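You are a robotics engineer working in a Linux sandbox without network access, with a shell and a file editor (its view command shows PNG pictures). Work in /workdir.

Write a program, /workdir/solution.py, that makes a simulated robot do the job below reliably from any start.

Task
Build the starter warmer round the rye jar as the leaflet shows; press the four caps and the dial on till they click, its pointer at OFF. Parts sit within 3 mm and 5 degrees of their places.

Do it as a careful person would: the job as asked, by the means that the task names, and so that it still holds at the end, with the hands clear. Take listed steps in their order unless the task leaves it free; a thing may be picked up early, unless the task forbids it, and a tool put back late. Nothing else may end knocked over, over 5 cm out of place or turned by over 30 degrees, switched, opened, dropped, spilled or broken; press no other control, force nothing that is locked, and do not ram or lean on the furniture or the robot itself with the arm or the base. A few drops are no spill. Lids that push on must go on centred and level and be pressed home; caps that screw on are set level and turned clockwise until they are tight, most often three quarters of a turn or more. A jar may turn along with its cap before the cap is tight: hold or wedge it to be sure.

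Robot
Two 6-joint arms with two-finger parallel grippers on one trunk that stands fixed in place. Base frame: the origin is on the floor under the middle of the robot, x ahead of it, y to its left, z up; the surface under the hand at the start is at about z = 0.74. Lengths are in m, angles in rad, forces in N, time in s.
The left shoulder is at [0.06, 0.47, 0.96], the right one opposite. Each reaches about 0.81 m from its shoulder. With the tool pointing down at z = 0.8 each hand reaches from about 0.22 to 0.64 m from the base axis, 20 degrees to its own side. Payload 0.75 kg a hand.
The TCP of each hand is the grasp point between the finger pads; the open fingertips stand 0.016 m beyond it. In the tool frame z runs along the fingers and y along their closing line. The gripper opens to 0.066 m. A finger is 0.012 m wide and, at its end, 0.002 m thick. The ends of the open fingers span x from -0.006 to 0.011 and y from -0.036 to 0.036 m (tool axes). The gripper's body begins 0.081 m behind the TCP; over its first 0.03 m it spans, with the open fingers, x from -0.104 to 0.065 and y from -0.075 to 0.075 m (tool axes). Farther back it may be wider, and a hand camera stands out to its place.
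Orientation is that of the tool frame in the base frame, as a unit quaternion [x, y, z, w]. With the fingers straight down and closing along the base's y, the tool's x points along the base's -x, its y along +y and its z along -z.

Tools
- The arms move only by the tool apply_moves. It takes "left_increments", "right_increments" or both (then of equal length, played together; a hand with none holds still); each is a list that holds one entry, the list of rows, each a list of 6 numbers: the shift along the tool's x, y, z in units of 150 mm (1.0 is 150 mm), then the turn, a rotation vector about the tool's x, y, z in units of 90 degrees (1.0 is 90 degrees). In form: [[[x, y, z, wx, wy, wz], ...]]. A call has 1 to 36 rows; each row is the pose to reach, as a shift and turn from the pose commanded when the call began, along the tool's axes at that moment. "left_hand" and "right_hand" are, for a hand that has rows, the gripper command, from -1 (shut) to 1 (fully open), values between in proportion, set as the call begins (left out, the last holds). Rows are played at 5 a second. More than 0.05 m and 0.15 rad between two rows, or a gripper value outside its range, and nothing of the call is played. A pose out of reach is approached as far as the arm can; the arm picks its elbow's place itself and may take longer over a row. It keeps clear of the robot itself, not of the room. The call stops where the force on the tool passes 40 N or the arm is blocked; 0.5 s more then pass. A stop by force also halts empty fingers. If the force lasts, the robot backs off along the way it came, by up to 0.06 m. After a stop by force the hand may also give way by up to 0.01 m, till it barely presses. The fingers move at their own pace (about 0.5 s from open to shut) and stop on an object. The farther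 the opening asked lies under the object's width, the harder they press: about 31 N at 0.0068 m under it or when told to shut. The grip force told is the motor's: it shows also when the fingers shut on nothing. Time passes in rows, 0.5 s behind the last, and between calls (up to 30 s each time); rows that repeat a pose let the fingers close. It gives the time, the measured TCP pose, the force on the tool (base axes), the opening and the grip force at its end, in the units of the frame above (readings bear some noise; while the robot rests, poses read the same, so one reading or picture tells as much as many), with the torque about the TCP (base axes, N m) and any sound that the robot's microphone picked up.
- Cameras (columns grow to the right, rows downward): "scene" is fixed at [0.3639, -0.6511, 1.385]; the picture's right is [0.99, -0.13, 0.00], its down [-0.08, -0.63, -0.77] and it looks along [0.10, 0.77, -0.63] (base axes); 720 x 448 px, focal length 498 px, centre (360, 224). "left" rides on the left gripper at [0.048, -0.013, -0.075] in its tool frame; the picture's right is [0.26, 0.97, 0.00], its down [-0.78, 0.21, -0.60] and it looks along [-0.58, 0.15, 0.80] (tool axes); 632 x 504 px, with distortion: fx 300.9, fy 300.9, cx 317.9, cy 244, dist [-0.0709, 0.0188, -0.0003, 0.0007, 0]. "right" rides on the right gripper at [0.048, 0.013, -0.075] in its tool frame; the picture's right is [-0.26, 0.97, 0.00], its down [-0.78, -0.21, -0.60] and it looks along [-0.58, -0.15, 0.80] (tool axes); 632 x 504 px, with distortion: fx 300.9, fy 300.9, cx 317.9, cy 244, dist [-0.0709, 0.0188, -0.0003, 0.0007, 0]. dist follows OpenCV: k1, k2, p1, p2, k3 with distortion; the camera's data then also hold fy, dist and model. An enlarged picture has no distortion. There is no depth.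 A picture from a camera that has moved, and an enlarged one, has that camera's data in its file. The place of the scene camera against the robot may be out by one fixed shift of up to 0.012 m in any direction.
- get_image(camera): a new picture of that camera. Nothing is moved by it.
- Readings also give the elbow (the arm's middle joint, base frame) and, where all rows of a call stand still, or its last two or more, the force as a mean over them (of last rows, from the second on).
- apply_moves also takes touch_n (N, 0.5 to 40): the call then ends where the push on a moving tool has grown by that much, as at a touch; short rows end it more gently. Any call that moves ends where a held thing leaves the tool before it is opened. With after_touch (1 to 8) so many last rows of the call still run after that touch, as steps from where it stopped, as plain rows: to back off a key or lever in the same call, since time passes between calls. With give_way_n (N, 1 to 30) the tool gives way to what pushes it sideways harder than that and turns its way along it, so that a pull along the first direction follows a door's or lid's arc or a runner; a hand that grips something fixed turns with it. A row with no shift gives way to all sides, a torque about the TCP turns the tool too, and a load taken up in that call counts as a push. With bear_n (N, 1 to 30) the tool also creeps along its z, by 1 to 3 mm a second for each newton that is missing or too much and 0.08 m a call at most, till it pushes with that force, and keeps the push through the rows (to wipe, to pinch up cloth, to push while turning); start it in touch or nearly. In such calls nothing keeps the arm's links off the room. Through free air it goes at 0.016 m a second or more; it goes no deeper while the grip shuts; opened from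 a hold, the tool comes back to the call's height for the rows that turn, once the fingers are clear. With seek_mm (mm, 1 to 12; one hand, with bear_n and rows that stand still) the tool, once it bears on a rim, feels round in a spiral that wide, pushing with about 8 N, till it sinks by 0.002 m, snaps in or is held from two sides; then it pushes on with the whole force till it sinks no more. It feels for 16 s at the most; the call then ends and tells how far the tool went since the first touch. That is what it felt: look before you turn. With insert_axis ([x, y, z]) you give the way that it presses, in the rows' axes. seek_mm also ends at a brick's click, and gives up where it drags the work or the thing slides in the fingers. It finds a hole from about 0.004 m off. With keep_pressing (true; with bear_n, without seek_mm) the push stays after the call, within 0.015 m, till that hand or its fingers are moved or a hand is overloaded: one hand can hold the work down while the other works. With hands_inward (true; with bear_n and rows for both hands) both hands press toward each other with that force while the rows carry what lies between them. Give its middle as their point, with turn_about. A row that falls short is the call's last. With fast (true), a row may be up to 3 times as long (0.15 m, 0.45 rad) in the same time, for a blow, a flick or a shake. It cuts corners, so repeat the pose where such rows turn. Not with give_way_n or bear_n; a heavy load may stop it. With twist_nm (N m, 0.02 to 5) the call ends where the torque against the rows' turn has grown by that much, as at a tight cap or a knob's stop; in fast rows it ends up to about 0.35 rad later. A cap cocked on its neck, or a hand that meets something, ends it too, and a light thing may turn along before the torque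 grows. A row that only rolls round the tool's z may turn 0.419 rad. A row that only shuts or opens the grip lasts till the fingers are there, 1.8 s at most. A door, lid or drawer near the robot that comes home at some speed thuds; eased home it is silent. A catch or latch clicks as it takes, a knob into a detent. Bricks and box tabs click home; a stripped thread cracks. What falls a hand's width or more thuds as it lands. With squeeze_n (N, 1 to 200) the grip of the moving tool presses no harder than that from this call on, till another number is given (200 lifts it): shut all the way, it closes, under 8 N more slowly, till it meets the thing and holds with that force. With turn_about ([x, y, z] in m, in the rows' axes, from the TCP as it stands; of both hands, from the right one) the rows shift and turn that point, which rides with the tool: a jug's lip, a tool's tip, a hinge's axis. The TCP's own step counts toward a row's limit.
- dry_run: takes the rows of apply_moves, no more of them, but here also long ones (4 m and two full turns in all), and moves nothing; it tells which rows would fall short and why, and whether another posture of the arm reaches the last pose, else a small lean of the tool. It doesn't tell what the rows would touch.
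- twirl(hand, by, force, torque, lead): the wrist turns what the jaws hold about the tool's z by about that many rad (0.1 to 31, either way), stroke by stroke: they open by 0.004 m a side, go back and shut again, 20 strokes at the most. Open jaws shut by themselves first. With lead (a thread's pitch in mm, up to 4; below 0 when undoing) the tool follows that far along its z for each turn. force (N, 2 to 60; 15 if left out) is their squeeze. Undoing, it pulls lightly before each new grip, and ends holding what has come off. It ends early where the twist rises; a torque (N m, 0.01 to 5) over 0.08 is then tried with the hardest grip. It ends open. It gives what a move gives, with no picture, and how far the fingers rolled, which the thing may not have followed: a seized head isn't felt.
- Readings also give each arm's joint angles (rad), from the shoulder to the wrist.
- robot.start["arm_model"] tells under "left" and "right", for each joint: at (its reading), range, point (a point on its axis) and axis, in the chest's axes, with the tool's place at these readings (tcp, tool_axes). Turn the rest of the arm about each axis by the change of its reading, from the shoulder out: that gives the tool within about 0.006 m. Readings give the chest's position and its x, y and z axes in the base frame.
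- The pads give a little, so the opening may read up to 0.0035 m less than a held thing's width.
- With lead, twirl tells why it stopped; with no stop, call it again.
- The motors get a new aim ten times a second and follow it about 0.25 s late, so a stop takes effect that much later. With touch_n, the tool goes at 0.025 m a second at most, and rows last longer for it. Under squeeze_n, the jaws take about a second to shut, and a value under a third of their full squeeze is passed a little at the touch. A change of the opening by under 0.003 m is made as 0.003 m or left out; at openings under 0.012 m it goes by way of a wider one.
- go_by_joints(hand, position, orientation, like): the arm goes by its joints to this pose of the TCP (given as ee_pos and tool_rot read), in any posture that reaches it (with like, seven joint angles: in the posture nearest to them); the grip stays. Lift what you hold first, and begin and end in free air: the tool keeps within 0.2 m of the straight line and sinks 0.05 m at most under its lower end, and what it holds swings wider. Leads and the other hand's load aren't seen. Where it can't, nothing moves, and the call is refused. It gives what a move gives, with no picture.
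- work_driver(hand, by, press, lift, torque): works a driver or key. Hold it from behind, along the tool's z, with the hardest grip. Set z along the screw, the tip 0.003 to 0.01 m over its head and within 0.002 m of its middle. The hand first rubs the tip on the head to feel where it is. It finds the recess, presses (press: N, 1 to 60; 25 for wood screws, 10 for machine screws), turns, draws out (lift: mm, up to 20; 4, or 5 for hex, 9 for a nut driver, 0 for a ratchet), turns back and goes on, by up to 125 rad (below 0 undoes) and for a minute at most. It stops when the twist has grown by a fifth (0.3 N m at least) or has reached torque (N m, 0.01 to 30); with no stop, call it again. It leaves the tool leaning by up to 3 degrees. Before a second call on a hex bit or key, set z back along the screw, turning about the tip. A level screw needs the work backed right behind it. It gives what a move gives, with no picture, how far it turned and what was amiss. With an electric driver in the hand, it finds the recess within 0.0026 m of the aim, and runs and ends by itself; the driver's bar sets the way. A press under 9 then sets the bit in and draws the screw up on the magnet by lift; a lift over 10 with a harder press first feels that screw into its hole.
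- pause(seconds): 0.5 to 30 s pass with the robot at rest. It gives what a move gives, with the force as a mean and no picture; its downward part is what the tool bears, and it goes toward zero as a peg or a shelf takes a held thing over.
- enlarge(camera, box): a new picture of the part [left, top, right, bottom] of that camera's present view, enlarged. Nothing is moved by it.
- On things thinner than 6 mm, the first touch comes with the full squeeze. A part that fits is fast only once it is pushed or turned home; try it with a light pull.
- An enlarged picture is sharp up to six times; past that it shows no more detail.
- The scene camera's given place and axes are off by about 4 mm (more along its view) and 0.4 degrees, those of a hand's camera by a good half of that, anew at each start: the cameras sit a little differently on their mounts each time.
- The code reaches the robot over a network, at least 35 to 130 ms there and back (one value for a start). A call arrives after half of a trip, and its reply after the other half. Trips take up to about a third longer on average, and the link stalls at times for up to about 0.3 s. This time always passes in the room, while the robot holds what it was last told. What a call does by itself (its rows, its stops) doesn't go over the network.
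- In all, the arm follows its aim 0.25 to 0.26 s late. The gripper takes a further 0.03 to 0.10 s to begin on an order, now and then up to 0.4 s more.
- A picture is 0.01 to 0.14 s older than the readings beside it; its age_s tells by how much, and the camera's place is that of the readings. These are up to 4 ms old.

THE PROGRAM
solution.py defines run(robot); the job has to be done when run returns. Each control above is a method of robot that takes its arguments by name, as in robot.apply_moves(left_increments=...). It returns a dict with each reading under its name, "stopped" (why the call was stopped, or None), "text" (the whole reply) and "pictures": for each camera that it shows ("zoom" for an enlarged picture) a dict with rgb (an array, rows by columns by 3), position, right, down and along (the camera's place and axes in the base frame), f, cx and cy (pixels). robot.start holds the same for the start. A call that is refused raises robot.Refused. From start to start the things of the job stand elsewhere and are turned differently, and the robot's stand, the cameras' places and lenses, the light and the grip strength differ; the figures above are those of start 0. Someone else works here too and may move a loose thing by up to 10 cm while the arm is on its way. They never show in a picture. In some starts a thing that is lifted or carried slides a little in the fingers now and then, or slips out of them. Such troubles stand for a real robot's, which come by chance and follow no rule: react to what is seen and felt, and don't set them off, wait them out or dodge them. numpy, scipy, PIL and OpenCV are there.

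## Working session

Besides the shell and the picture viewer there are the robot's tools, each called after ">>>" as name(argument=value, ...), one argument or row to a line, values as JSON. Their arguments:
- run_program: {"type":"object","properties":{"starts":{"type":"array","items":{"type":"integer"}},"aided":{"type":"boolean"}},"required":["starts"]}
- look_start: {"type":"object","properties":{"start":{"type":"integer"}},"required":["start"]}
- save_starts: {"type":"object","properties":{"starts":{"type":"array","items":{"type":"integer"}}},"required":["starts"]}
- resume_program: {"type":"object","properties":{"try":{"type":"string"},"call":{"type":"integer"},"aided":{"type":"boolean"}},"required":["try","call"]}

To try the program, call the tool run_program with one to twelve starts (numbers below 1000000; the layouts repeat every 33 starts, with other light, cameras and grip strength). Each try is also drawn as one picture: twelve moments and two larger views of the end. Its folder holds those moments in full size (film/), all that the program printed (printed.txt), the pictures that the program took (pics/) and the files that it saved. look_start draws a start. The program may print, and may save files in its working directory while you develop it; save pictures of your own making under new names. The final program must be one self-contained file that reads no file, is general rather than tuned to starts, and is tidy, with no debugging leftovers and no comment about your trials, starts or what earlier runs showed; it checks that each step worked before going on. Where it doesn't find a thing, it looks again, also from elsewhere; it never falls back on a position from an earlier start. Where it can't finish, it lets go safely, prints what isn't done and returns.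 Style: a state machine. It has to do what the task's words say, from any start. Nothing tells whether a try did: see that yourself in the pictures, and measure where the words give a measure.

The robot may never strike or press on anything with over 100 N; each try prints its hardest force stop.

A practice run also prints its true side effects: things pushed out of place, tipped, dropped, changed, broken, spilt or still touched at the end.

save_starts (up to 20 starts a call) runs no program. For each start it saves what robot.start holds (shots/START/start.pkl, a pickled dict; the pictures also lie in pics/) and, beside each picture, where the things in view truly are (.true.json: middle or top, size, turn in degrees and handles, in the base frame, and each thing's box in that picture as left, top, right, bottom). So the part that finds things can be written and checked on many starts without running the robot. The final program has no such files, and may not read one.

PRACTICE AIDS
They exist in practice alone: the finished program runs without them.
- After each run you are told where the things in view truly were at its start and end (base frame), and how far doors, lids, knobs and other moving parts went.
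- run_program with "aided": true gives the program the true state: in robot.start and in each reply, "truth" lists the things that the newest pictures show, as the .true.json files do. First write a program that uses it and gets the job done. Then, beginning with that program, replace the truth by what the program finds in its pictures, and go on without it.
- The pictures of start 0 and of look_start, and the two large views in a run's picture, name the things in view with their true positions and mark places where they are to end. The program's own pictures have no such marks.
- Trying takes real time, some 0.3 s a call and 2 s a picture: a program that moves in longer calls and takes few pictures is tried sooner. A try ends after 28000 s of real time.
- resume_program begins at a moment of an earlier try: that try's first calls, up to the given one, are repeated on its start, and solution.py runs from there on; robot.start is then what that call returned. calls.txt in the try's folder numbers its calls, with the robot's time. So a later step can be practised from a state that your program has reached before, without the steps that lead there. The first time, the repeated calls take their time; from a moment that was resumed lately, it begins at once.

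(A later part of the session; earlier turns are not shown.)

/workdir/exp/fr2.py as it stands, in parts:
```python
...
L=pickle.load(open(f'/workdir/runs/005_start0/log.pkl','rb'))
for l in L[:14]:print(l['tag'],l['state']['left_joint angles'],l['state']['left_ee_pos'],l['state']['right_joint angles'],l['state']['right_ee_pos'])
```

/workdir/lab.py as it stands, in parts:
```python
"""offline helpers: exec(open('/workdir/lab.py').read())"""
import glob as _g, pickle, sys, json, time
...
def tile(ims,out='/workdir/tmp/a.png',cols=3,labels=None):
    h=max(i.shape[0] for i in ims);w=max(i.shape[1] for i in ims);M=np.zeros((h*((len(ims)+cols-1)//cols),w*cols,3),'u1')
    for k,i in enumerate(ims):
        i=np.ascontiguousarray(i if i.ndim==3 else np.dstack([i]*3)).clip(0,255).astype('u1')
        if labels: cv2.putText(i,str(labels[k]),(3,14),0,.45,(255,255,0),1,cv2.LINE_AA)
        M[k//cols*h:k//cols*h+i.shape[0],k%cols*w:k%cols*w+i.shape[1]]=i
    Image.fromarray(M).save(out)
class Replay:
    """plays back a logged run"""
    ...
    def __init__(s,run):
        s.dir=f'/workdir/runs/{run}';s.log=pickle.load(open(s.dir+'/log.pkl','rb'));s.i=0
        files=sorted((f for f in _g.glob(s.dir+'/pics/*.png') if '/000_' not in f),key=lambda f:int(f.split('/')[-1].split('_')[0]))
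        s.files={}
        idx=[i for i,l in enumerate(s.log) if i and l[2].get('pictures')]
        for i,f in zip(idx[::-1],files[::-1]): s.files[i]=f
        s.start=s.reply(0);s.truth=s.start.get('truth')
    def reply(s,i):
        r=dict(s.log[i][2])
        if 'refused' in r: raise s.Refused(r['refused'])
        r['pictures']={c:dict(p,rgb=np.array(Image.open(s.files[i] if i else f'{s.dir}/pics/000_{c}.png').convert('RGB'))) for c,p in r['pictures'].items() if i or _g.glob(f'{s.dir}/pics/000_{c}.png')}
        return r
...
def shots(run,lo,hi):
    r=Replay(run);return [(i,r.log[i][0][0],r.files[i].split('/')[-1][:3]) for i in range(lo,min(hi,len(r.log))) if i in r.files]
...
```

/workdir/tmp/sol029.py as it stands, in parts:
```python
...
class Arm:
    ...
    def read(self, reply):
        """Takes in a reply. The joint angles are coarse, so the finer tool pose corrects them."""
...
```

>>> run_program(
  starts=[18,19,5,6,8,14,4,34,35,42],
)

```text
start 18: the program ran to its end; ended at 1159 s after 953 calls; force stops 0; side effects: none; picture: runs/031_start18/film.png
truly, at the start (base frame, m): warmer base middle [0.47, 0.073, 0.762], turned 83.0 degrees; heat plate middle [0.304, 0.072, 0.746], turned 105.0 degrees; rye starter jar middle [0.656, -0.07, 0.778], turned 144.0 degrees; corner post middle [0.419, 0.367, 0.813], turned -93.0 degrees; warmer pane middle [0.438, 0.236, 0.794], turned -89.0 degrees; corner post middle [0.469, 0.364, 0.813], turned -93.0 degrees; warmer pane middle [0.483, 0.236, 0.794], turned -89.0 degrees; corner post middle [0.519, 0.362, 0.813], turned -93.0 degrees; warmer pane middle [0.528, 0.237, 0.794], turned -89.0 degrees; corner post middle [0.569, 0.359, 0.813], turned -93.0 degrees; warmer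 pane middle [0.573, 0.237, 0.794], turned -89.0 degrees; top frame middle [0.509, -0.115, 0.744], turned -82.0 degrees; warmer lid middle [0.426, -0.281, 0.755], turned 99.0 degrees; post cap middle [0.319, -0.028, 0.746], turned -60.0 degrees; post cap middle [0.364, -0.068, 0.746], turned -139.0 degrees; post cap middle [0.366, -0.165, 0.746], turned -172.0 degrees
truly, at the end (base frame, m): warmer base middle [0.375, 0.063, 0.762], turned 84.0 degrees; rye starter jar middle [0.346, 0.066, 0.823], turned -117.0 degrees; warmer pane middle [0.341, 0.017, 0.821], turned -6.0 degrees; corner post middle [0.401, 0.111, 0.818], turned -96.0 degrees; warmer pane middle [0.396, 0.061, 0.821], turned -96.0 degrees; corner post middle [0.291, 0.022, 0.818], turned 174.0 degrees; warmer pane middle [0.296, 0.072, 0.821], turned -96.0 degrees; corner post middle [0.391, 0.012, 0.818], turned 173.0 degrees; warmer pane middle [0.351, 0.116, 0.821], turned 174.0 degrees; top frame middle [0.346, 0.067, 0.873], turned -7.0 degrees; warmer lid middle [0.347, 0.066, 0.886], turned -97.0 degrees; post cap middle [0.401, 0.111, 0.884], turned -37.0 degrees; post cap middle [0.302, 0.122, 0.884], turned 155.0 degrees; post cap middle [0.291, 0.022, 0.884], turned -179.0 degrees; post cap middle [0.391, 0.012, 0.884], turned 14.0 degrees; heat dial middle [0.443, 0.091, 0.781], turned 84.0 degrees
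@953 The warmer is built.

start 19: the program ran to its end; ended at 1157 s after 900 calls; force stops 0; side effects: none; picture: runs/031_start19/film.png
truly, at the start (base frame, m): warmer base middle [0.409, 0.075, 0.762], turned 90.0 degrees; heat plate middle [0.298, 0.312, 0.746], turned 0.0 degrees; rye starter jar middle [0.598, -0.282, 0.778], turned -31.0 degrees; corner post middle [0.37, 0.323, 0.813], turned -81.0 degrees; warmer pane middle [0.438, 0.218, 0.794], turned -91.0 degrees; corner post middle [0.419, 0.331, 0.813], turned -81.0 degrees; warmer pane middle [0.483, 0.217, 0.794], turned -91.0 degrees; corner post middle [0.469, 0.339, 0.813], turned -81.0 degrees; warmer pane middle [0.528, 0.217, 0.794], turned -91.0 degrees; corner post middle [0.518, 0.346, 0.813], turned -81.0 degrees; warmer pane middle [0.573, 0.216, 0.794], turned -91.0 degrees; top frame middle [0.454, -0.151, 0.744], turned -94.0 degrees; warmer lid middle [0.622, -0.076, 0.755], turned 177.0 degrees; post cap middle [0.459, -0.021, 0.746], turned 73.0 degrees; post cap middle [0.418, -0.056, 0.746], turned 89.0 degrees; post cap middle [0.297, -0.156, 0.746], turned 20.0 degrees
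truly, at the end (base frame, m): warmer base middle [0.382, 0.049, 0.762], turned 90.0 degrees; heat plate middle [0.354, 0.049, 0.779], turned -15.0 degrees; rye starter jar middle [0.353, 0.049, 0.823], turned 4.0 degrees; corner post middle [0.303, 0.099, 0.818], turned -180.0 degrees; warmer pane middle [0.353, -0.001, 0.821], turned -180.0 degrees; corner post middle [0.403, 0.099, 0.818], turned -180.0 degrees; warmer pane middle [0.403, 0.05, 0.821], turned -90.0 degrees; corner post middle [0.304, -0.001, 0.818], turned -180.0 degrees; warmer pane middle [0.303, 0.049, 0.821], turned -90.0 degrees; corner post middle [0.404, -0.001, 0.818], turned -180.0 degrees; warmer pane middle [0.353, 0.099, 0.821], turned -179.0 degrees; top frame middle [0.353, 0.05, 0.873], turned -90.0 degrees; warmer lid middle [0.622, -0.076, 0.755], turned 177.0 degrees; post cap middle [0.404, -0.001, 0.884], turned 73.0 degrees; post cap middle [0.418, -0.056, 0.746], turned 89.0 degrees; post cap middle [0.304, -0.001, 0.884], turned 18.0 degrees
@224 Setback: the right arm was stopped: stopped in row 7 (right hand): the held thing left the tool; the commanded pose is now the mea
@484 Setback: the pane does not sit right.
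@872 Setback: the cap does not sit right.
@875 Setback: the cap is not where it was.
@900 Setback: the cap is nowhere to be seen.

start 5: the program ran to its end; ended at 1341 s after 1148 calls; force stops 1, the hardest at 40 N; side effects: none; picture: runs/031_start5/film.png
truly, at the start (base frame, m): warmer base middle [0.553, 0.032, 0.762], turned -95.0 degrees; heat plate middle [0.355, 0.027, 0.746], turned -158.0 degrees; rye starter jar middle [0.668, -0.113, 0.778], turned 150.0 degrees; corner post middle [0.507, 0.306, 0.813], turned -87.0 degrees; warmer pane middle [0.501, 0.189, 0.794], turned -88.0 degrees; corner post middle [0.557, 0.309, 0.813], turned -87.0 degrees; warmer pane middle [0.546, 0.191, 0.794], turned -88.0 degrees; corner post middle [0.607, 0.312, 0.813], turned -87.0 degrees; warmer pane middle [0.591, 0.193, 0.794], turned -88.0 degrees; corner post middle [0.656, 0.314, 0.813], turned -87.0 degrees; warmer pane middle [0.636, 0.195, 0.794], turned -88.0 degrees; top frame middle [0.537, -0.196, 0.744], turned -111.0 degrees; warmer lid middle [0.679, -0.217, 0.755], turned 7.0 degrees; post cap middle [0.416, -0.051, 0.746], turned -162.0 degrees; post cap middle [0.34, -0.096, 0.746], turned -99.0 degrees; post cap middle [0.352, -0.164, 0.746], turned -148.0 degrees
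truly, at the end (base frame, m): warmer base middle [0.385, 0.032, 0.762], turned 3.0 degrees; heat plate middle [0.384, 0.06, 0.779], turned 160.0 degrees; rye starter jar middle [0.384, 0.06, 0.823], turned -145.0 degrees; corner post middle [0.436, 0.013, 0.818], turned 3.0 degrees; warmer pane middle [0.386, 0.01, 0.821], turned -177.0 degrees; corner post middle [0.336, 0.008, 0.818], turned -177.0 degrees; warmer pane middle [0.433, 0.063, 0.821], turned -87.0 degrees; corner post middle [0.431, 0.113, 0.818], turned -177.0 degrees; warmer pane middle [0.333, 0.058, 0.821], turned 93.0 degrees; corner post middle [0.331, 0.108, 0.818], turned -177.0 degrees; warmer pane middle [0.381, 0.11, 0.821], turned -178.0 degrees; top frame middle [0.384, 0.061, 0.873], turned 3.0 degrees; warmer lid middle [0.385, 0.062, 0.886], turned 3.0 degrees; post cap middle [0.331, 0.108, 0.884], turned 138.0 degrees; post cap middle [0.431, 0.113, 0.884], turned -128.0 degrees; post cap middle [0.336, 0.008, 0.884], turned 169.0 degrees
@291 Setback: the base is not between the fingers.
@943 Setback: the cap is not where it was.
@1148 The warmer is built.

start 6: the program ran to its end; ended at 1190 s after 1012 calls; force stops 0; side effects: none; picture: runs/031_start6/film.png
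truly, at the start (base frame, m): warmer base middle [0.486, 0.114, 0.762], turned -104.0 degrees; heat plate middle [0.314, 0.091, 0.746], turned -112.0 degrees; rye starter jar middle [0.583, -0.055, 0.778], turned 173.0 degrees; corner post middle [0.521, 0.394, 0.813], turned -82.0 degrees; warmer pane middle [0.475, 0.283, 0.794], turned -87.0 degrees; corner post middle [0.57, 0.401, 0.813], turned -82.0 degrees; warmer pane middle [0.52, 0.286, 0.794], turned -87.0 degrees; corner post middle [0.62, 0.408, 0.813], turned -82.0 degrees; warmer pane middle [0.565, 0.288, 0.794], turned -87.0 degrees; corner post middle [0.669, 0.414, 0.813], turned -82.0 degrees; warmer pane middle [0.61, 0.291, 0.794], turned -87.0 degrees; top frame middle [0.429, -0.077, 0.744], turned -126.0 degrees; warmer lid middle [0.676, -0.203, 0.755], turned -95.0 degrees; post cap middle [0.312, -0.029, 0.746], turned -96.0 degrees; post cap middle [0.276, -0.077, 0.746], turned -131.0 degrees; post cap middle [0.277, -0.019, 0.746], turned -90.0 degrees
truly, at the end (base frame, m): warmer base middle [0.36, 0.078, 0.762], turned 169.0 degrees; rye starter jar middle [0.354, 0.05, 0.823], turned -167.0 degrees; corner post middle [0.296, 0.011, 0.818], turned 169.0 degrees; warmer pane middle [0.404, 0.041, 0.821], turned 79.0 degrees; corner post middle [0.413, 0.09, 0.818], turned -101.0 degrees; warmer pane middle [0.345, 0.002, 0.821], turned 169.0 degrees; corner post middle [0.394, -0.008, 0.818], turned -101.0 degrees; warmer pane middle [0.364, 0.1, 0.821], turned -11.0 degrees; corner post middle [0.315, 0.109, 0.818], turned -101.0 degrees; warmer pane middle [0.305, 0.06, 0.821], turned 79.0 degrees; top frame middle [0.355, 0.051, 0.873], turned 169.0 degrees; warmer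 lid middle [0.354, 0.051, 0.886], turned -101.0 degrees; post cap middle [0.315, 0.109, 0.884], turned 176.0 degrees; post cap middle [0.296, 0.011, 0.884], turned -70.0 degrees; post cap middle [0.413, 0.09, 0.884], turned -86.0 degrees; post cap middle [0.394, -0.008, 0.884], turned 21.0 degrees
@119 Setback: the cap is not where it was.
@1012 The warmer is built.

start 8: the program ran to its end; ended at 1213 s after 1031 calls; force stops 0; side effects: none; picture: runs/031_start8/film.png
truly, at the start (base frame, m): warmer base middle [0.429, 0.088, 0.762], turned -87.0 degrees; heat plate middle [0.28, 0.219, 0.746], turned -24.0 degrees; rye starter jar middle [0.585, -0.025, 0.778], turned -37.0 degrees; corner post middle [0.39, 0.343, 0.813], turned -91.0 degrees; warmer pane middle [0.411, 0.236, 0.794], turned -90.0 degrees; corner post middle [0.44, 0.342, 0.813], turned -91.0 degrees; warmer pane middle [0.456, 0.236, 0.794], turned -90.0 degrees; corner post middle [0.49, 0.341, 0.813], turned -91.0 degrees; warmer pane middle [0.501, 0.236, 0.794], turned -90.0 degrees; corner post middle [0.54, 0.34, 0.813], turned -91.0 degrees; warmer pane middle [0.546, 0.236, 0.794], turned -90.0 degrees; top frame middle [0.426, -0.28, 0.744], turned -100.0 degrees; warmer lid middle [0.425, -0.08, 0.755], turned -125.0 degrees; post cap middle [0.282, -0.01, 0.746], turned -113.0 degrees; post cap middle [0.268, 0.071, 0.746], turned 70.0 degrees; post cap middle [0.274, -0.151, 0.746], turned -55.0 degrees
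truly, at the end (base frame, m): warmer base middle [0.336, 0.096, 0.762], turned -147.0 degrees; heat plate middle [0.351, 0.072, 0.779], turned -36.0 degrees; rye starter jar middle [0.351, 0.072, 0.823], turned -19.0 degrees; corner post middle [0.282, 0.087, 0.818], turned -57.0 degrees; corner post middle [0.366, 0.141, 0.818], turned -147.0 degrees; warmer pane middle [0.309, 0.045, 0.821], turned -57.0 degrees; warmer pane middle [0.325, 0.114, 0.821], turned 33.0 degrees; top frame middle [0.351, 0.072, 0.873], turned -147.0 degrees; warmer lid middle [0.35, 0.072, 0.886], turned -148.0 degrees; post cap middle [0.336, 0.003, 0.884], turned -125.0 degrees; post cap middle [0.42, 0.057, 0.884], turned 132.0 degrees; post cap middle [0.282, 0.087, 0.884], turned 112.0 degrees; post cap middle [0.366, 0.141, 0.884], turned -131.0 degrees; heat dial middle [0.271, 0.131, 0.781], turned -147.0 degrees; green mailer left inner wall middle [0.352, -0.473, 0.741], turned to 0.0 degrees (shut 90.0, open 0.0); starter tin middle [0.312, -0.38, 0.749], turned -90.0 degrees
truly, parts that move: green mailer left inner wall turns from 90 (shut) to 0 (open) degrees: 0 at the start, 0 to 0 on the way, 0 at the end
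@121 Setback: the cap is not where it was.
@797 Setback: the right arm was stopped: stopped in row 4 (right hand): the held thing left the tool; the commanded pose is now the mea
@1031 The warmer is built.

start 14: the program ran to its end; ended at 1142 s after 953 calls; force stops 0; side effects: none; picture: runs/031_start14/film.png
truly, at the start (base frame, m): warmer base middle [0.446, 0.015, 0.762], turned -97.0 degrees; heat plate middle [0.346, 0.231, 0.746], turned -102.0 degrees; rye starter jar middle [0.604, 0.003, 0.778], turned 85.0 degrees; corner post middle [0.367, 0.319, 0.813], turned -90.0 degrees; warmer pane middle [0.435, 0.186, 0.794], turned -88.0 degrees; corner post middle [0.417, 0.319, 0.813], turned -90.0 degrees; warmer pane middle [0.48, 0.188, 0.794], turned -88.0 degrees; corner post middle [0.467, 0.319, 0.813], turned -90.0 degrees; warmer pane middle [0.525, 0.19, 0.794], turned -88.0 degrees; corner post middle [0.517, 0.32, 0.813], turned -90.0 degrees; warmer pane middle [0.57, 0.192, 0.794], turned -88.0 degrees; top frame middle [0.385, -0.205, 0.744], turned -85.0 degrees; warmer lid middle [0.576, -0.163, 0.755], turned -168.0 degrees; post cap middle [0.246, -0.103, 0.746], turned 172.0 degrees; post cap middle [0.306, -0.055, 0.746], turned 26.0 degrees; post cap middle [0.378, -0.3, 0.746], turned -68.0 degrees
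truly, at the end (base frame, m): warmer base middle [0.333, 0.012, 0.762], turned -25.0 degrees; heat plate middle [0.345, 0.037, 0.779], turned -37.0 degrees; rye starter jar middle [0.345, 0.038, 0.823], turned -34.0 degrees; corner post middle [0.321, 0.104, 0.818], turned -115.0 degrees; warmer pane middle [0.39, 0.016, 0.821], turned 65.0 degrees; corner post middle [0.278, 0.014, 0.818], turned -115.0 degrees; warmer pane middle [0.323, -0.008, 0.821], turned -25.0 degrees; corner post middle [0.411, 0.061, 0.818], turned -115.0 degrees; warmer pane middle [0.366, 0.083, 0.821], turned -25.0 degrees; corner post middle [0.369, -0.029, 0.818], turned -115.0 degrees; warmer pane middle [0.299, 0.059, 0.821], turned 65.0 degrees; top frame middle [0.345, 0.038, 0.873], turned -115.0 degrees; warmer lid middle [0.345, 0.038, 0.886], turned -115.0 degrees; post cap middle [0.321, 0.104, 0.884], turned 101.0 degrees; post cap middle [0.369, -0.029, 0.884], turned 30.0 degrees; post cap middle [0.411, 0.061, 0.884], turned 43.0 degrees
@953 The warmer is built.

start 4: the program ran to its end; ended at 1242 s after 960 calls; force stops 0; side effects: none; picture: runs/031_start4/film.png
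truly, at the start (base frame, m): warmer base middle [0.402, -0.031, 0.762], turned -98.0 degrees; heat plate middle [0.276, 0.116, 0.746], turned -115.0 degrees; rye starter jar middle [0.561, -0.334, 0.778], turned -60.0 degrees; corner post middle [0.284, 0.308, 0.813], turned -101.0 degrees; warmer pane middle [0.46, 0.177, 0.794], turned -102.0 degrees; corner post middle [0.333, 0.299, 0.813], turned -101.0 degrees; warmer pane middle [0.504, 0.167, 0.794], turned -102.0 degrees; corner post middle [0.382, 0.289, 0.813], turned -101.0 degrees; warmer pane middle [0.548, 0.158, 0.794], turned -102.0 degrees; corner post middle [0.431, 0.28, 0.813], turned -101.0 degrees; warmer pane middle [0.592, 0.149, 0.794], turned -102.0 degrees; top frame middle [0.392, -0.287, 0.744], turned 14.0 degrees; warmer lid middle [0.564, -0.219, 0.755], turned 145.0 degrees; post cap middle [0.248, -0.088, 0.746], turned 80.0 degrees; post cap middle [0.411, -0.165, 0.746], turned 154.0 degrees; post cap middle [0.289, -0.22, 0.746], turned -149.0 degrees
truly, at the end (base frame, m): warmer base middle [0.336, 0.046, 0.762], turned -92.0 degrees; heat plate middle [0.364, 0.045, 0.779], turned -147.0 degrees; rye starter jar middle [0.364, 0.045, 0.823], turned -16.0 degrees; corner post middle [0.317, 0.097, 0.818], turned 178.0 degrees; warmer pane middle [0.363, -0.006, 0.821], turned 178.0 degrees; corner post middle [0.417, 0.093, 0.818], turned 178.0 degrees; warmer pane middle [0.415, 0.043, 0.821], turned 88.0 degrees; corner post middle [0.313, -0.003, 0.818], turned 178.0 degrees; warmer pane middle [0.315, 0.047, 0.821], turned -92.0 degrees; corner post middle [0.413, -0.007, 0.818], turned 178.0 degrees; warmer pane middle [0.366, 0.094, 0.821], turned 178.0 degrees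; top frame middle [0.365, 0.045, 0.874], turned 178.0 degrees; warmer lid middle [0.366, 0.045, 0.887], turned 178.0 degrees; post cap middle [0.316, 0.097, 0.884], turned 32.0 degrees; post cap middle [0.413, -0.008, 0.884], turned 121.0 degrees; post cap middle [0.417, 0.093, 0.884], turned 134.0 degrees
@960 The warmer is built.

start 34: the program ran to its end; ended at 1179 s after 994 calls; force stops 0; side effects: none; picture: runs/031_start34/film.png
truly, at the start (base frame, m): warmer base middle [0.434, -0.01, 0.762], turned -90.0 degrees; heat plate middle [0.591, 0.023, 0.746], turned -12.0 degrees; rye starter jar middle [0.507, -0.191, 0.778], turned -102.0 degrees; corner post middle [0.434, 0.305, 0.813], turned -88.0 degrees; warmer pane middle [0.453, 0.164, 0.794], turned -79.0 degrees; corner post middle [0.484, 0.307, 0.813], turned -88.0 degrees; warmer pane middle [0.497, 0.173, 0.794], turned -79.0 degrees; corner post middle [0.534, 0.309, 0.813], turned -88.0 degrees; warmer pane middle [0.541, 0.181, 0.794], turned -79.0 degrees; corner post middle [0.584, 0.311, 0.813], turned -88.0 degrees; warmer pane middle [0.585, 0.19, 0.794], turned -79.0 degrees; top frame middle [0.383, -0.219, 0.744], turned 107.0 degrees; warmer lid middle [0.684, -0.251, 0.755], turned 108.0 degrees; post cap middle [0.275, -0.132, 0.746], turned 72.0 degrees; post cap middle [0.257, -0.171, 0.746], turned 26.0 degrees; post cap middle [0.379, -0.342, 0.746], turned 61.0 degrees
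truly, at the end (base frame, m): warmer base middle [0.336, 0.036, 0.762], turned -16.0 degrees; rye starter jar middle [0.343, 0.062, 0.823], turned -72.0 degrees; corner post middle [0.309, 0.125, 0.818], turned -105.0 degrees; warmer pane middle [0.392, 0.051, 0.821], turned 75.0 degrees; corner post middle [0.282, 0.029, 0.818], turned -106.0 degrees; corner post middle [0.405, 0.099, 0.818], turned -106.0 degrees; warmer pane middle [0.296, 0.077, 0.821], turned 75.0 degrees; top frame middle [0.344, 0.064, 0.874], turned -105.0 degrees; warmer lid middle [0.343, 0.065, 0.887], turned 165.0 degrees; post cap middle [0.379, 0.002, 0.884], turned 132.0 degrees; post cap middle [0.405, 0.099, 0.884], turned 71.0 degrees; post cap middle [0.282, 0.029, 0.884], turned -149.0 degrees; post cap middle [0.309, 0.126, 0.884], turned -159.0 degrees; heat dial middle [0.353, -0.035, 0.781], turned -16.0 degrees; starter tin middle [0.312, -0.43, 0.749], turned -90.0 degrees; green mailer left inner wall middle [0.352, -0.523, 0.741], turned to 0.0 degrees (shut 90.0, open 0.0)
truly, parts that move: green mailer left inner wall turns from 90 (shut) to 0 (open) degrees: 0 at the start, 0 to 0 on the way, 0 at the end
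@95 Setback: the base is not where it was.
@994 The warmer is built.

start 35: the program ran to its end; ended at 1069 s after 888 calls; force stops 0; side effects: none; picture: runs/031_start35/film.png
truly, at the start (base frame, m): warmer base middle [0.475, -0.015, 0.762], turned 175.0 degrees; heat plate middle [0.328, 0.247, 0.746], turned 86.0 degrees; rye starter jar middle [0.604, -0.098, 0.778], turned 1.0 degrees; corner post middle [0.438, 0.354, 0.813], turned -86.0 degrees; warmer pane middle [0.492, 0.173, 0.794], turned -64.0 degrees; corner post middle [0.488, 0.357, 0.813], turned -86.0 degrees; warmer pane middle [0.533, 0.193, 0.794], turned -64.0 degrees; corner post middle [0.538, 0.361, 0.813], turned -86.0 degrees; warmer pane middle [0.573, 0.212, 0.794], turned -64.0 degrees; corner post middle [0.588, 0.365, 0.813], turned -86.0 degrees; warmer pane middle [0.614, 0.232, 0.794], turned -64.0 degrees; top frame middle [0.455, -0.25, 0.744], turned -73.0 degrees; warmer lid middle [0.648, -0.248, 0.755], turned 11.0 degrees; post cap middle [0.347, -0.012, 0.746], turned -98.0 degrees; post cap middle [0.3, -0.116, 0.746], turned -23.0 degrees; post cap middle [0.369, -0.146, 0.746], turned -155.0 degrees
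truly, at the end (base frame, m): warmer base middle [0.355, 0.07, 0.762], turned 173.0 degrees; heat plate middle [0.352, 0.042, 0.779], turned 79.0 degrees; rye starter jar middle [0.351, 0.042, 0.823], turned 23.0 degrees; corner post middle [0.308, 0.098, 0.818], turned 172.0 degrees; warmer pane middle [0.344, -0.007, 0.821], turned 172.0 degrees; corner post middle [0.407, 0.085, 0.818], turned -97.0 degrees; warmer pane middle [0.401, 0.035, 0.821], turned -97.0 degrees; corner post middle [0.295, -0.001, 0.818], turned 173.0 degrees; warmer pane middle [0.302, 0.049, 0.821], turned -97.0 degrees; corner post middle [0.395, -0.014, 0.818], turned 173.0 degrees; warmer pane middle [0.358, 0.092, 0.821], turned 173.0 degrees; top frame middle [0.351, 0.043, 0.873], turned -98.0 degrees; warmer lid middle [0.351, 0.043, 0.886], turned 82.0 degrees; post cap middle [0.308, 0.098, 0.884], turned 1.0 degrees; post cap middle [0.407, 0.085, 0.884], turned -91.0 degrees; post cap middle [0.395, -0.014, 0.884], turned -148.0 degrees
@888 The warmer is built.

start 42: the program ran to its end; ended at 1311 s after 1066 calls; force stops 0; side effects: none; picture: runs/031_start42/film.png
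truly, at the start (base frame, m): warmer base middle [0.473, 0.075, 0.762], turned -90.0 degrees; heat plate middle [0.38, 0.225, 0.746], turned -44.0 degrees; rye starter jar middle [0.575, -0.057, 0.778], turned 87.0 degrees; corner post middle [0.418, 0.366, 0.813], turned -89.0 degrees; warmer pane middle [0.53, 0.225, 0.794], turned -91.0 degrees; corner post middle [0.468, 0.366, 0.813], turned -89.0 degrees; warmer pane middle [0.575, 0.224, 0.794], turned -91.0 degrees; corner post middle [0.518, 0.367, 0.813], turned -89.0 degrees; warmer pane middle [0.62, 0.223, 0.794], turned -91.0 degrees; corner post middle [0.568, 0.368, 0.813], turned -89.0 degrees; warmer pane middle [0.665, 0.222, 0.794], turned -91.0 degrees; top frame middle [0.447, -0.107, 0.744], turned -74.0 degrees; warmer lid middle [0.641, -0.191, 0.755], turned -151.0 degrees; post cap middle [0.34, 0.031, 0.746], turned -134.0 degrees; post cap middle [0.326, -0.051, 0.746], turned 82.0 degrees; post cap middle [0.325, -0.234, 0.746], turned -15.0 degrees
truly, at the end (base frame, m): warmer base middle [0.344, 0.032, 0.762], turned 1.0 degrees; heat plate middle [0.344, 0.061, 0.779], turned -58.0 degrees; rye starter jar middle [0.344, 0.061, 0.823], turned 104.0 degrees; corner post middle [0.293, 0.11, 0.818], turned -179.0 degrees; warmer pane middle [0.344, 0.011, 0.821], turned -179.0 degrees; corner post middle [0.393, 0.112, 0.818], turned -179.0 degrees; warmer pane middle [0.394, 0.061, 0.821], turned -89.0 degrees; corner post middle [0.294, 0.01, 0.818], turned -179.0 degrees; warmer pane middle [0.293, 0.06, 0.821], turned 91.0 degrees; corner post middle [0.394, 0.011, 0.818], turned -179.0 degrees; warmer pane middle [0.343, 0.111, 0.821], turned -179.0 degrees; top frame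 middle [0.343, 0.061, 0.873], turned -89.0 degrees; warmer lid middle [0.344, 0.062, 0.886], turned -90.0 degrees; post cap middle [0.294, 0.01, 0.884], turned -87.0 degrees; post cap middle [0.393, 0.112, 0.884], turned 8.0 degrees; post cap middle [0.293, 0.11, 0.884], turned -76.0 degrees
@1066 The warmer is built.
```

```bash
cd /workdir; show(){ grep -B$2 -A$3 "^Setback: $4" runs/031_start$1/trace.txt | grep -v "^@.*choose" | sed 's/  */ /g' | cut -c1-$5; }; echo "== 19"; show 19 6 7 "the right" 150; echo; show 19 7 3 "the pane" 130; echo; show 19 18 8 "the cap does" 420; echo "== 8"; show 8 6 7 "the right" 150
```

```text
== 19
pick jar right tilt 10 cost 0.6 [ 0.592 -0.283] -> [0.346 0.049] 45
 sight jar [-0.3 0.8 0.4 -0.1 0.4 0.7] 0.96 52
 glide -2.0,0.6,9/2 -1.7,0.0,9/2 -0.4,-0.3,7/1 0.1,-0.1,7/0 0.1,0.1,6/2 0.4,-0.0,5/1 0.5,0.1,3/3 -0.5,-0.3,-0/1
 sight jar [ 0. -0.1 0.8 -0. -0.2 -4.1] 0.93 52
 grip [ 0.6 -0.1 0.3 -4.5 -14.6 -2.3] 53.1
 [224 379.3s] stopped in row 7 (right hand): the held thing left the tool; the commanded pose is now the measured one
Setback: the right arm was stopped: stopped in row 7 (right hand): the held thing left the tool; the commanded pose is now the measured one.
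@224 379s recover
pick jar right tilt 10 cost 0.6 [ 0.575 -0.244] -> [0.346 0.049] 30
 sight jar [-0.2 0.4 -0.1 -0.5 -0.1 0.4] 1.0 54
 glide -0.8,-0.6,12/3 -0.8,-0.7,10/2 -1.5,-0.7,7/1 0.4,0.0,6/2 0.6,-0.0,5/2 -0.4,-0.4,3/3 0.2,-0.0,1/1 -0.0,-0.1,0/2
 sight jar [-0.1 -0. -0.3 -0.2 -0.2 -2.4] 0.93 52
 grip [ -0.1 -0.1 -0.3 2.5 -20.1 5.2] 52.5

 base [ 0.1 0.1 -0.8 0.1 -1.5 0.9] 0.61 149 2
 hold [ 0.1 -0. 1. -2.9 45. -1.7] 0.82 61
 base [ 0.4 -0.1 -0.7 0.4 -0.7 0.2] 0.56 129 2
 glide 4.7,0.1,102/1 3.1,0.2,103/-1 1.8,-0.4,103/-2 -0.5,1.1,102/-0 -1.2,1.3,102/-1 -1.3,1.3,103/-2 -1.0,1.0,103/-2 0.8,-2.1,103/1
 down -0.7 [ 2.3 -1.4 7.9]
 base [-0.4 -0.1 -0.1 -0.8 -1.4 -2. ] 0.57 78 2
 check [-1.1 -0.8 4.9 1.4 -0. 7.8] 0.73 32
Setback: the pane does not sit right.
@484 667s recover
reseat pane right tilt -10 cost 1.3 [ 0.348 -0.001] -> [ 0.347 -0.001] -0

pick cap right tilt 30 cost 4.6 [ 0.289 -0.292] -> [0.396 0.099] -75
 sight cap [ 0.7 -0.1 -1.5 -0.2 -0. -10.2] 1.0 62
 glide 3.4,-2.4,11/2 1.2,-1.7,11/1 -0.6,-0.3,11/2 -0.2,-0.3,9/1 -0.2,0.0,7/2 -0.2,-0.0,5/3 -0.4,-0.1,2/2 0.4,-0.6,0/2
 sight cap [-0. 0.2 -1.1 -0. -0.2 -1.9] 0.87 54
 grip [ 0.8 0.2 -0.4 -15.9 -6.7 -16.8] 16.6
 hold [-0.1 0.1 0.1 -0.7 0.1 1.4] 1.0 21
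 base [-0.2 0.3 -1.5 1. 0. -5.5] 1.0 48 1
 hold [ 0. -0. 0. -0.3 -0.3 0.7] 1.0 21
 base [-0.2 0.2 -1.2 0.9 -0.3 -0.5] 0.95 57 1
 [864 1105.7s] the right tool went since the first touch: [-0.0012, -0.0026, -0.0057] | stopped in row 1 (right hand): it sank and bears again, or is held from two sides; the commanded pose is now the measured one
 glide -0.5,-1.0,9/3 -0.2,-1.3,9/3 1.3,0.9,9/8
 seek [ 1.6 -0.2 1.5 9.2 10.8 4.9]
 down 1.5 [ 2.3 3.9 -0.3]
 bear 10 [-0.8 0.6 14.6] [-2.2 -3.7 -1.9]
 bear 15 [-1.5 -4.5 18. ] [-4.5 -7.1 -6.3]
 base [ 0.7 -0.4 -0.5 -0.1 -0.2 6. ] 0.95 70 1
 check [-8. 3.8 2.5 1. -0. 0. ] 0.74 46
Setback: the cap does not sit right.
@872 1114s recover
reseat cap left tilt -0 cost 0.0 [0.392 0.091] -> [0.396 0.099] 31
 sight cap [ 0.6 0.4 -0.6 0. 0. 4.3] 0.36 18
Setback: the cap is not where it was.
@875 1124s recover
Setback: the cap is nowhere to be seen.
@900 1156s recover
== 8
pick top frame right tilt -10 cost 0.9 [ 0.417 -0.281] -> [0.344 0.072] -47
 sight top frame [ 0.2 0.3 -1.3 -1.8 0.4 -0.4] 0.92 100
 glide 0.5,0.4,11/1 -0.4,0.4,9/2 -0.6,0.1,6/1 -0.9,0.0,5/2 -1.4,-0.3,2/3 -0.6,-0.3,-1/2
 sight top frame [-0.3 -0.1 -1.5 -3. -1.1 -0.4] 0.88 82
 grip [ 0.4 -0.1 1. 1.2 8.9 2.4] 21.0
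 [797 953.2s] stopped in row 4 (right hand): the held thing left the tool; the commanded pose is now the measured one
Setback: the right arm was stopped: stopped in row 4 (right hand): the held thing left the tool; the commanded pose is now the measured one.
@797 953s recover
pick top frame right tilt -10 cost 0.9 [ 0.415 -0.284] -> [0.344 0.072] -47
 sight top frame [ 1. 0.1 -1.2 -1.7 -0.1 2.8] 0.9 95
 glide 1.9,-0.0,12/2 0.3,0.4,10/2 -0.6,-0.1,8/2 -0.5,-0.0,6/2 -1.2,-0.2,3/1 -1.4,-0.6,1/2 -1.2,-0.3,-0/2
 sight top frame [ 0.3 -0.1 -1.3 -3.1 -1. -0.1] 0.87 83
 grip [ 1.2 -0.8 0.1 6.4 7.4 -3. ] 21.0
```

```bash
cd /workdir && cat > tmp/t1.py <<'EOF'
exec(open('/workdir/lab.py').read())
run='031_start19';r=Replay(run);ims=[];labs=[]
for i,_,_ in shots(run,852,880):
    ims.append(cv2.resize(list(r.reply(i)['pictures'].values())[0]['rgb'],(500,399)));labs.append(i)
tile(ims[:9],labels=labs)
for i in range(858,872):
    l=r.log[i]
    if 'right_ee_pos' in l[2]: print(i,np.array(l[2]['right_ee_pos'])*1e3,l[2]['right_wrist_force'],l[2]['right_opening'],np.array(l[2]['right_joint angles']))
EOF
python3 tmp/t1.py
```

```text
859 [398.8  94.9 912.5] [6.2, 9.8, -0.2] 0.0166 [1.016 0.803 0.    0.913 0.061 0.876 0.045]
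861 [400.6  95.3 912.2] [-0.5, 0.7, 3.0] 0.0166 [1.014 0.801 0.    0.92  0.065 0.859 0.038]
862 [400.9  95.1 912.2] [0.1, 0.4, 2.7] 0.0166 [1.012 0.801 0.    0.92  0.066 0.859 0.037]
863 [402.3  96.7 912.3] [2.1, 5.6, 7.5] 0.0166 [1.012 0.801 0.    0.927 0.065 0.836 0.042]
864 [401.4  94.2 906.7] [-0.1, 1.5, 3.0] 0.0166 [1.012 0.787 0.    0.972 0.068 0.799 0.037]
865 [401.4  94.1 906.9] [2.3, 3.9, -0.3] 0.0166 [1.012 0.787 0.    0.972 0.065 0.799 0.038]
866 [399.1  90.6 904.9] [-0.8, 0.6, 14.6] 0.0166 [1.012 0.785 0.    0.974 0.066 0.822 0.037]
867 [396.6  87.3 900.3] [-1.5, -4.5, 18.0] 0.0166 [1.012 0.785 0.    0.984 0.065 0.833 0.037]
868 [396.5  87.6 901. ] [0.4, 0.1, 1.0] 0.0166 [1.014 0.782 0.    0.988 0.059 0.827 0.04 ]
869 [398.5  87.4 901. ] [4.7, 5.0, 0.5] 0.0336 [1.012 0.782 0.    0.991 0.059 0.819 0.04 ]
870 [391.6  75.8 924.9] [4.6, 7.9, -0.1] 0.0336 [1.012 0.698 0.    1.063 0.052 0.826 0.044]
```

View /workdir/tmp/a.png

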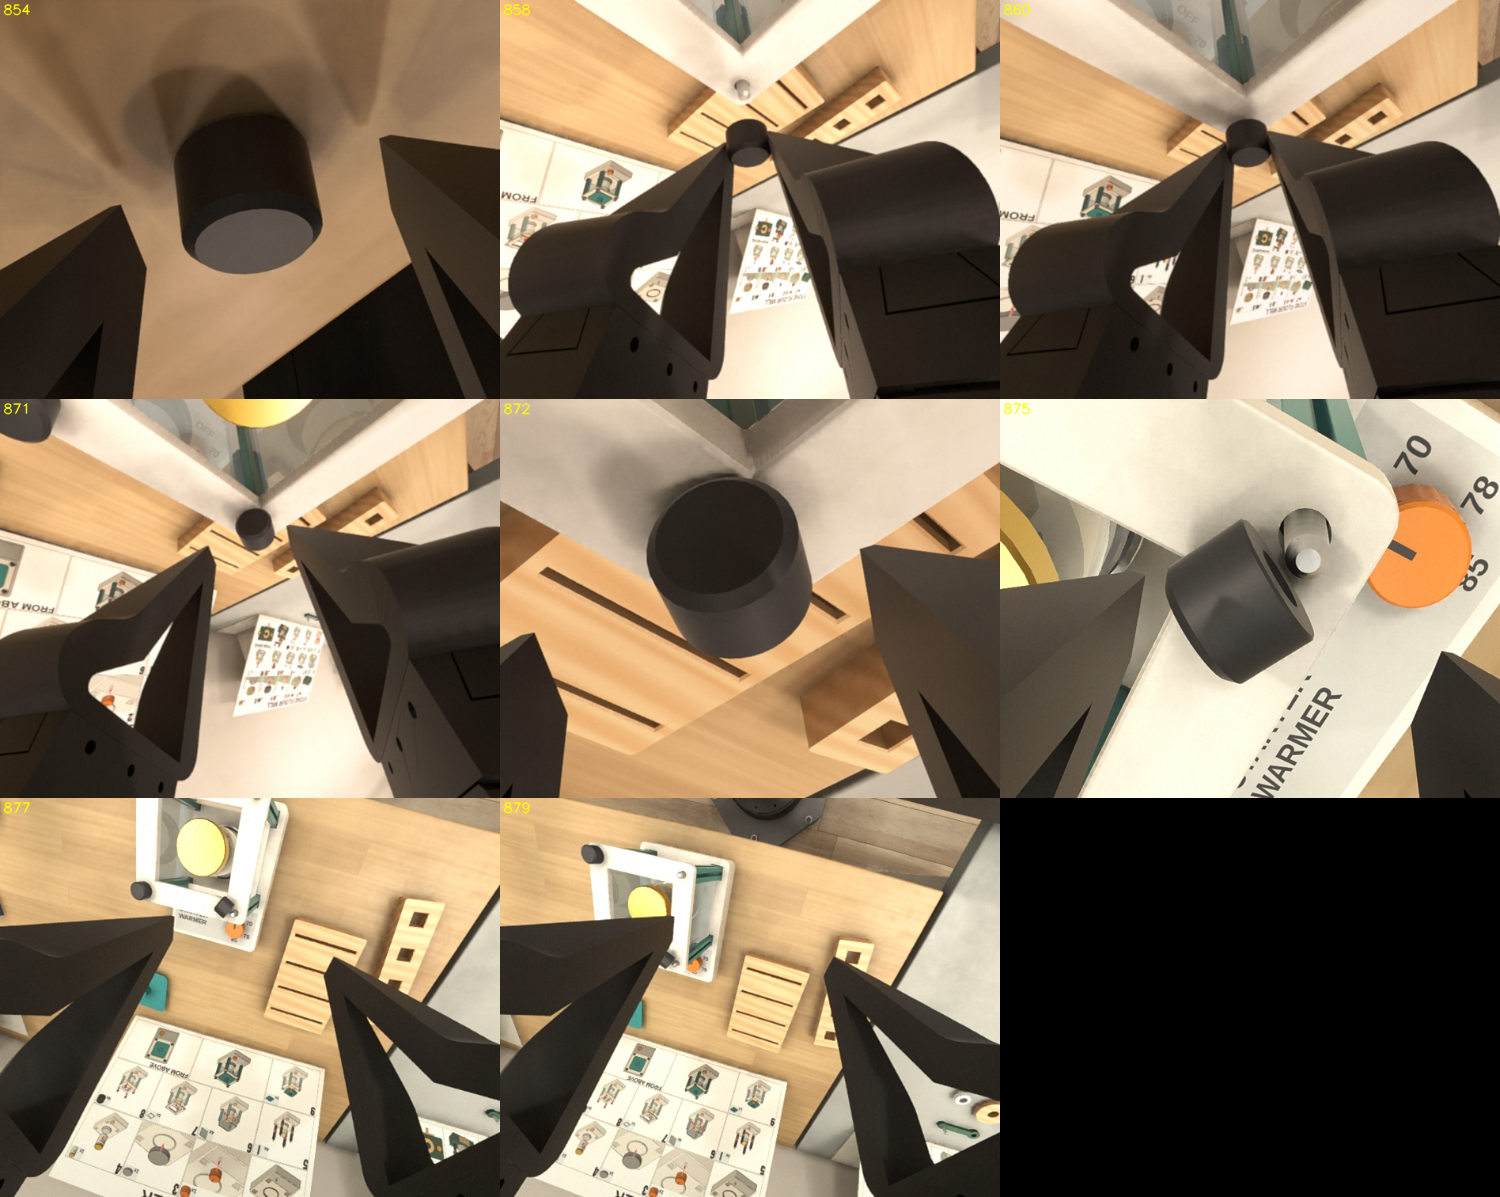

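```bash
cd /workdir && cat > exp/gl.py <<'EOF'
import re,sys,glob,collections,numpy as np
D=collections.defaultdict(list)
RISE={'dial':11,'heat plate':3,'jar':0,'post':20.5,'pane':96.5,'top frame':16,'cap':8,'lid':6}
for p in sys.argv[1:]:
  for f in sorted(glob.glob(f'/workdir/runs/{p}*/trace.txt')):
    k=None;prev=''
    L=open(f).read().split('\n')
    for n,l in enumerate(L):
        m=re.match(r'(pick|reseat) (.*?) (left|right) tilt (\S+)',l)
        if m:k,arm,tilt=m[2],m[3],int(m[4])
        if l.startswith('   glide') and prev.startswith('   base'):
            g=np.array([[float(x) for x in re.split('[,/]',t)] for t in l.split()[1:]])
            after=[x for x in L[n+1:n+9]];seek=[x for x in after[:2] if 'seek' in x]
            at=g[g[:,2]<=RISE[k]+3];at=at[0] if len(at) else g[-1]
            D[k].append((f.split('/')[3][1:].replace('start',''),arm[0],tilt,g[0,2]-RISE[k]-(2 if RISE[k] else 0),np.hypot(*at[:2]),len(seek),len(g)))
        if not l.startswith('   ['): prev=l
for k,v in D.items():
    h=np.array([x[3] for x in v]);o=np.array([x[4] for x in v])
    print(k,len(v),'start over rim',np.percentile(h,[0,5,25,50,100]).round(0),'off at rim',np.percentile(o,[50,90,100]).round(1),'seeks',sum(x[5] for x in v),[(x[0],x[1],x[2],x[3],round(float(x[4]),1)) for x in v if x[3]<2 or x[5] and k=='cap'])
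EOF
python3 exp/gl.py 030 031 | sed 's/np.float64//g; s/[()'"'"']//g' | cut -c1-700; cat > tmp/t1.py <<'EOF'
exec(open('/workdir/lab.py').read())
run='031_start19';r=Replay(run)
for i in range(855,862):
    l=r.log[i]
    if 'right_ee_pos' in l[2]: print(i,np.array(l[2]['right_ee_pos'])*1e3,l[2]['right_wrist_force'],np.array(l[2]['right_joint angles']),np.array(l[1]['right_increments'][0][-1])*[150,150,150,90,90,90],len(l[1]['right_increments'][0]))
EOF
python3 tmp/t1.py; sed -n 1,62p src/b_arm.py
```

```text
dial 16 start over rim [-1. -0.  5.  6. 12.] off at rim [0.9 2.  3.5] seeks 5 [31_14, l, -15, -1.0, 1.3, 31_34, l, 10, 0.0, 3.5]
jar 26 start over rim [ 0.  2.  4.  7. 13.] off at rim [0.9 2.1 3.4] seeks 0 [30_14, r, 5, -0.0, 1.9]
post 64 start over rim [ 0.  2.  4.  4. 10.] off at rim [0.8 2.2 4.5] seeks 17 [30_13, l, 0, 0.5, 4.2, 30_16, l, 5, 1.5, 1.4, 31_18, l, 5, 0.5, 4.5, 31_18, l, 0, 1.5, 0.9, 31_19, l, 0, 1.5, 0.6, 31_4, l, 0, 1.5, 1.5]
pane 68 start over rim [-6.  0.  4.  6. 16.] off at rim [0.6 1.8 6.4] seeks 0 [30_15, l, -10, 1.5, 1.9, 30_16, l, -5, -2.5, 2.0, 31_18, l, -5, -6.5, 0.6, 31_35, l, 5, -2.5, 0.0, 31_4, l, -10, -0.5, 2.6]
top frame 15 start over rim [-3. -0.  4.  6.  9.] off at rim [0.7 2.  2.6] seeks 0 [31_14, r, 0, 1.0, 0.7, 31_4, r, -5, -3.0, 0.8]
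cap 60 start over rim [-4. -1.  3.  5. 13.] off at rim [0.8 1.6 2.4] seeks 4 [30_12, r, 25, -2.0, 1.3, 30_16, l, -5, 1.0, 2.1, 30_17, r, 5, 9.0, 0.7, 30_17, r, 15, -1.0, 0.9, 31_18, l, 20, 8.0, 0.1, 31_19, r, 30, -1.0, 1.1, 31_34, l, 10, -1.0, 1.7, 31_35, r, 20, -3.0, 0.9, 31_4, r, 30, -1.0, 1.0, 31_42, r, 30, -4.0, 1.9, 31_6, l, 30, 8.0, 0.6, 31_8, l, 0, 1.0, 0.4]
lid 14 start over rim [ 1.  2.  4.  6. 19.] off at rim [0.7 1.1 2.6] seeks 0 [31_42, r, 20, 1.0, 2.6]
heat plate 15 start over rim [0. 1. 4. 4. 7.] off at rim [0.8 1.7 2.5] seeks 0 [31_14, l, -10, 0.0, 2.5]
855 [ 303.  -294.4  762.5] [3.7, 1.2, 0.8] [ 0.309  0.456  0.     2.218  0.703  0.805 -2.505] [-2.017  0.224 -4.953  0.38   0.044 -0.083] 4
856 [ 304.  -294.   774.2] [2.4, 1.1, -3.8] [ 0.311  0.417  0.     2.22   0.682  0.831 -2.466] [ -8.853   0.206 -13.996   0.37   -0.092  -0.231] 2
857 [402.2  97.8 931.9] [1.6, 2.0, 2.2] [1.016 0.805 0.    0.848 0.052 0.929 0.047] [-286.937 -317.112   -0.688   33.092   -4.816   64.183] 22
859 [398.8  94.9 912.5] [6.2, 9.8, -0.2] [1.016 0.803 0.    0.913 0.061 0.876 0.045] [-3.089  0.839 -8.489 -0.248 -1.72   0.383] 3
861 [400.6  95.3 912.2] [-0.5, 0.7, 3.0] [1.014 0.801 0.    0.92  0.065 0.859 0.038] [10.725 -3.552 16.329  0.217  1.214  0.215] 1


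# ---------------------------------------------------------------- arms

UPPER_ARM = np.array([0.05955, 0.0, 0.3])
FOREARM = 0.3
HAND = 0.1998
FINGERTIP = 0.016
WIDEST = 0.066
LOWEST_JOINTS = np.array([-2.9, -1.6, 0.45, -2.6, 0.3, -2.9])
HIGHEST_JOINTS = np.array([2.9, 1.19, 2.9, 2.6, 2.1, 2.9])
ROW_SHIFT, ROW_TURN, MOST_ROWS = 0.045, 0.14, 36
STIFFNESS = np.array([43, 265, 227, 78, 37, 10])  # of the joints, in N m per radian
FRICTION = 2.5  # the upward force, in newtons, that a hand reads as it sinks freely
TOUCH = 5.0  # the rise in force, in newtons, that tells of a touch
ERRORS = np.array([0.012] * 3 + [0.05] * 3 + [0.002] * 3 + [0.004] * 3 + [0.003, 0.003, 0.0015, 0.005, 0.005])
PAD = np.array([(x, 0, z) for z in np.linspace(-0.016, FINGERTIP, 33) for x in np.linspace(-0.002, 0.009, 12)])


def finger(sign, opening):
    """One finger in the tool frame, as rings of (z, x from, x to, thickness)."""
    rings = ((FINGERTIP, -0.003, 0.009, 0.002), (-0.016, -0.007, 0.018, 0.012), (-0.052, -0.013, 0.03, 0.02),
             (-0.081, -0.016, 0.03, 0.024))
    return np.array([(x, sign * (opening / 2 + y), z) for z, x0, x1, thick in rings for x in (x0, x1)
                     for y in (0, thick)])


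@lru_cache(maxsize=None)
def hand_balls(opening):
    """The fingers, the gripper's body, its camera and the wrist as balls (x, y, z, radius) in the tool frame."""
    fingers = []
    for sign in (-1, 1):
        rings = finger(sign, opening).reshape(-1, 4, 3)
        rings = np.concatenate([rings, (rings[:, :2] + rings[:, 2:]) / 2], 1)
        fingers += [near + share * (far - near) for near, far in zip(rings, rings[1:]) for share in np.arange(5) / 5]
    body = [(x, y, -0.089) for x in np.linspace(-0.04, 0.04, 7) for y in np.linspace(-0.069, 0.069, 11)]
    bracket = [(x, y, -0.095) for x in np.linspace(-0.098, -0.055, 4) for y in np.linspace(-0.026, 0.026, 5)]
    camera = [(x, y, z) for x, z in ((0.042, -0.074), (0.059, -0.084), (0.059, -0.1), (0.059, -0.116))
              for y in np.linspace(-0.026, 0.026, 5)]
    wrist = [(x, y, z) for z in np.linspace(-0.125, -0.225, 6) for x in (-0.025, 0.025) for y in (-0.025, 0.025)]
    return np.vstack([balls(np.vstack(fingers), 0), balls(body + bracket + camera, 0.011), balls(wrist, 0.025)])


def balls(centres, radius):
    return np.c_[centres, np.full(len(centres), radius)]


class Arm:
    """One arm: its kinematics with the encoder errors taken out, and moves that allow for its friction."""

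    def __init__(self, robot, name):
        self.robot, self.name = robot, name
        self.side = side = 1 if name == "left" else -1
        self.shoulder = np.array([0.06, 0.47 * side, 0.96])
        self.axes = np.array([[0, 0, -side], [0, 1, 0], [0, 1, 0], [0, 0, -side], [0, 1, 0], [0, 0, -side]], float)
        self.links = np.array([self.shoulder, (0, 0, 0), UPPER_ARM, (0, 0, FOREARM), (0, 0, 0), (0, 0, 0)])
        lens = [[0.2561 * side, 0.9666, 0], [-0.7757, 0.2055 * side, -0.5966], [-0.5768, 0.1528 * side, 0.8025]]
        self.drawn_mount = pose(rot(rotvec(np.transpose(lens))), (0.0478, -0.0128 * side, -0.0747))
        self.correct(np.zeros(len(ERRORS)))
        # A joint starts to move once its aim leads its reading by more than this band.
        self.band = np.array([[-1.8, -28, -4, 3 * side - 1.5, -8, -2.5], [1.8, 6, 10, 3 * side + 1.5, 0, 2.5]]) / 1000
        self.load, self.hold = None, None  # what it holds, and the tool's pose in that thing's frame
```

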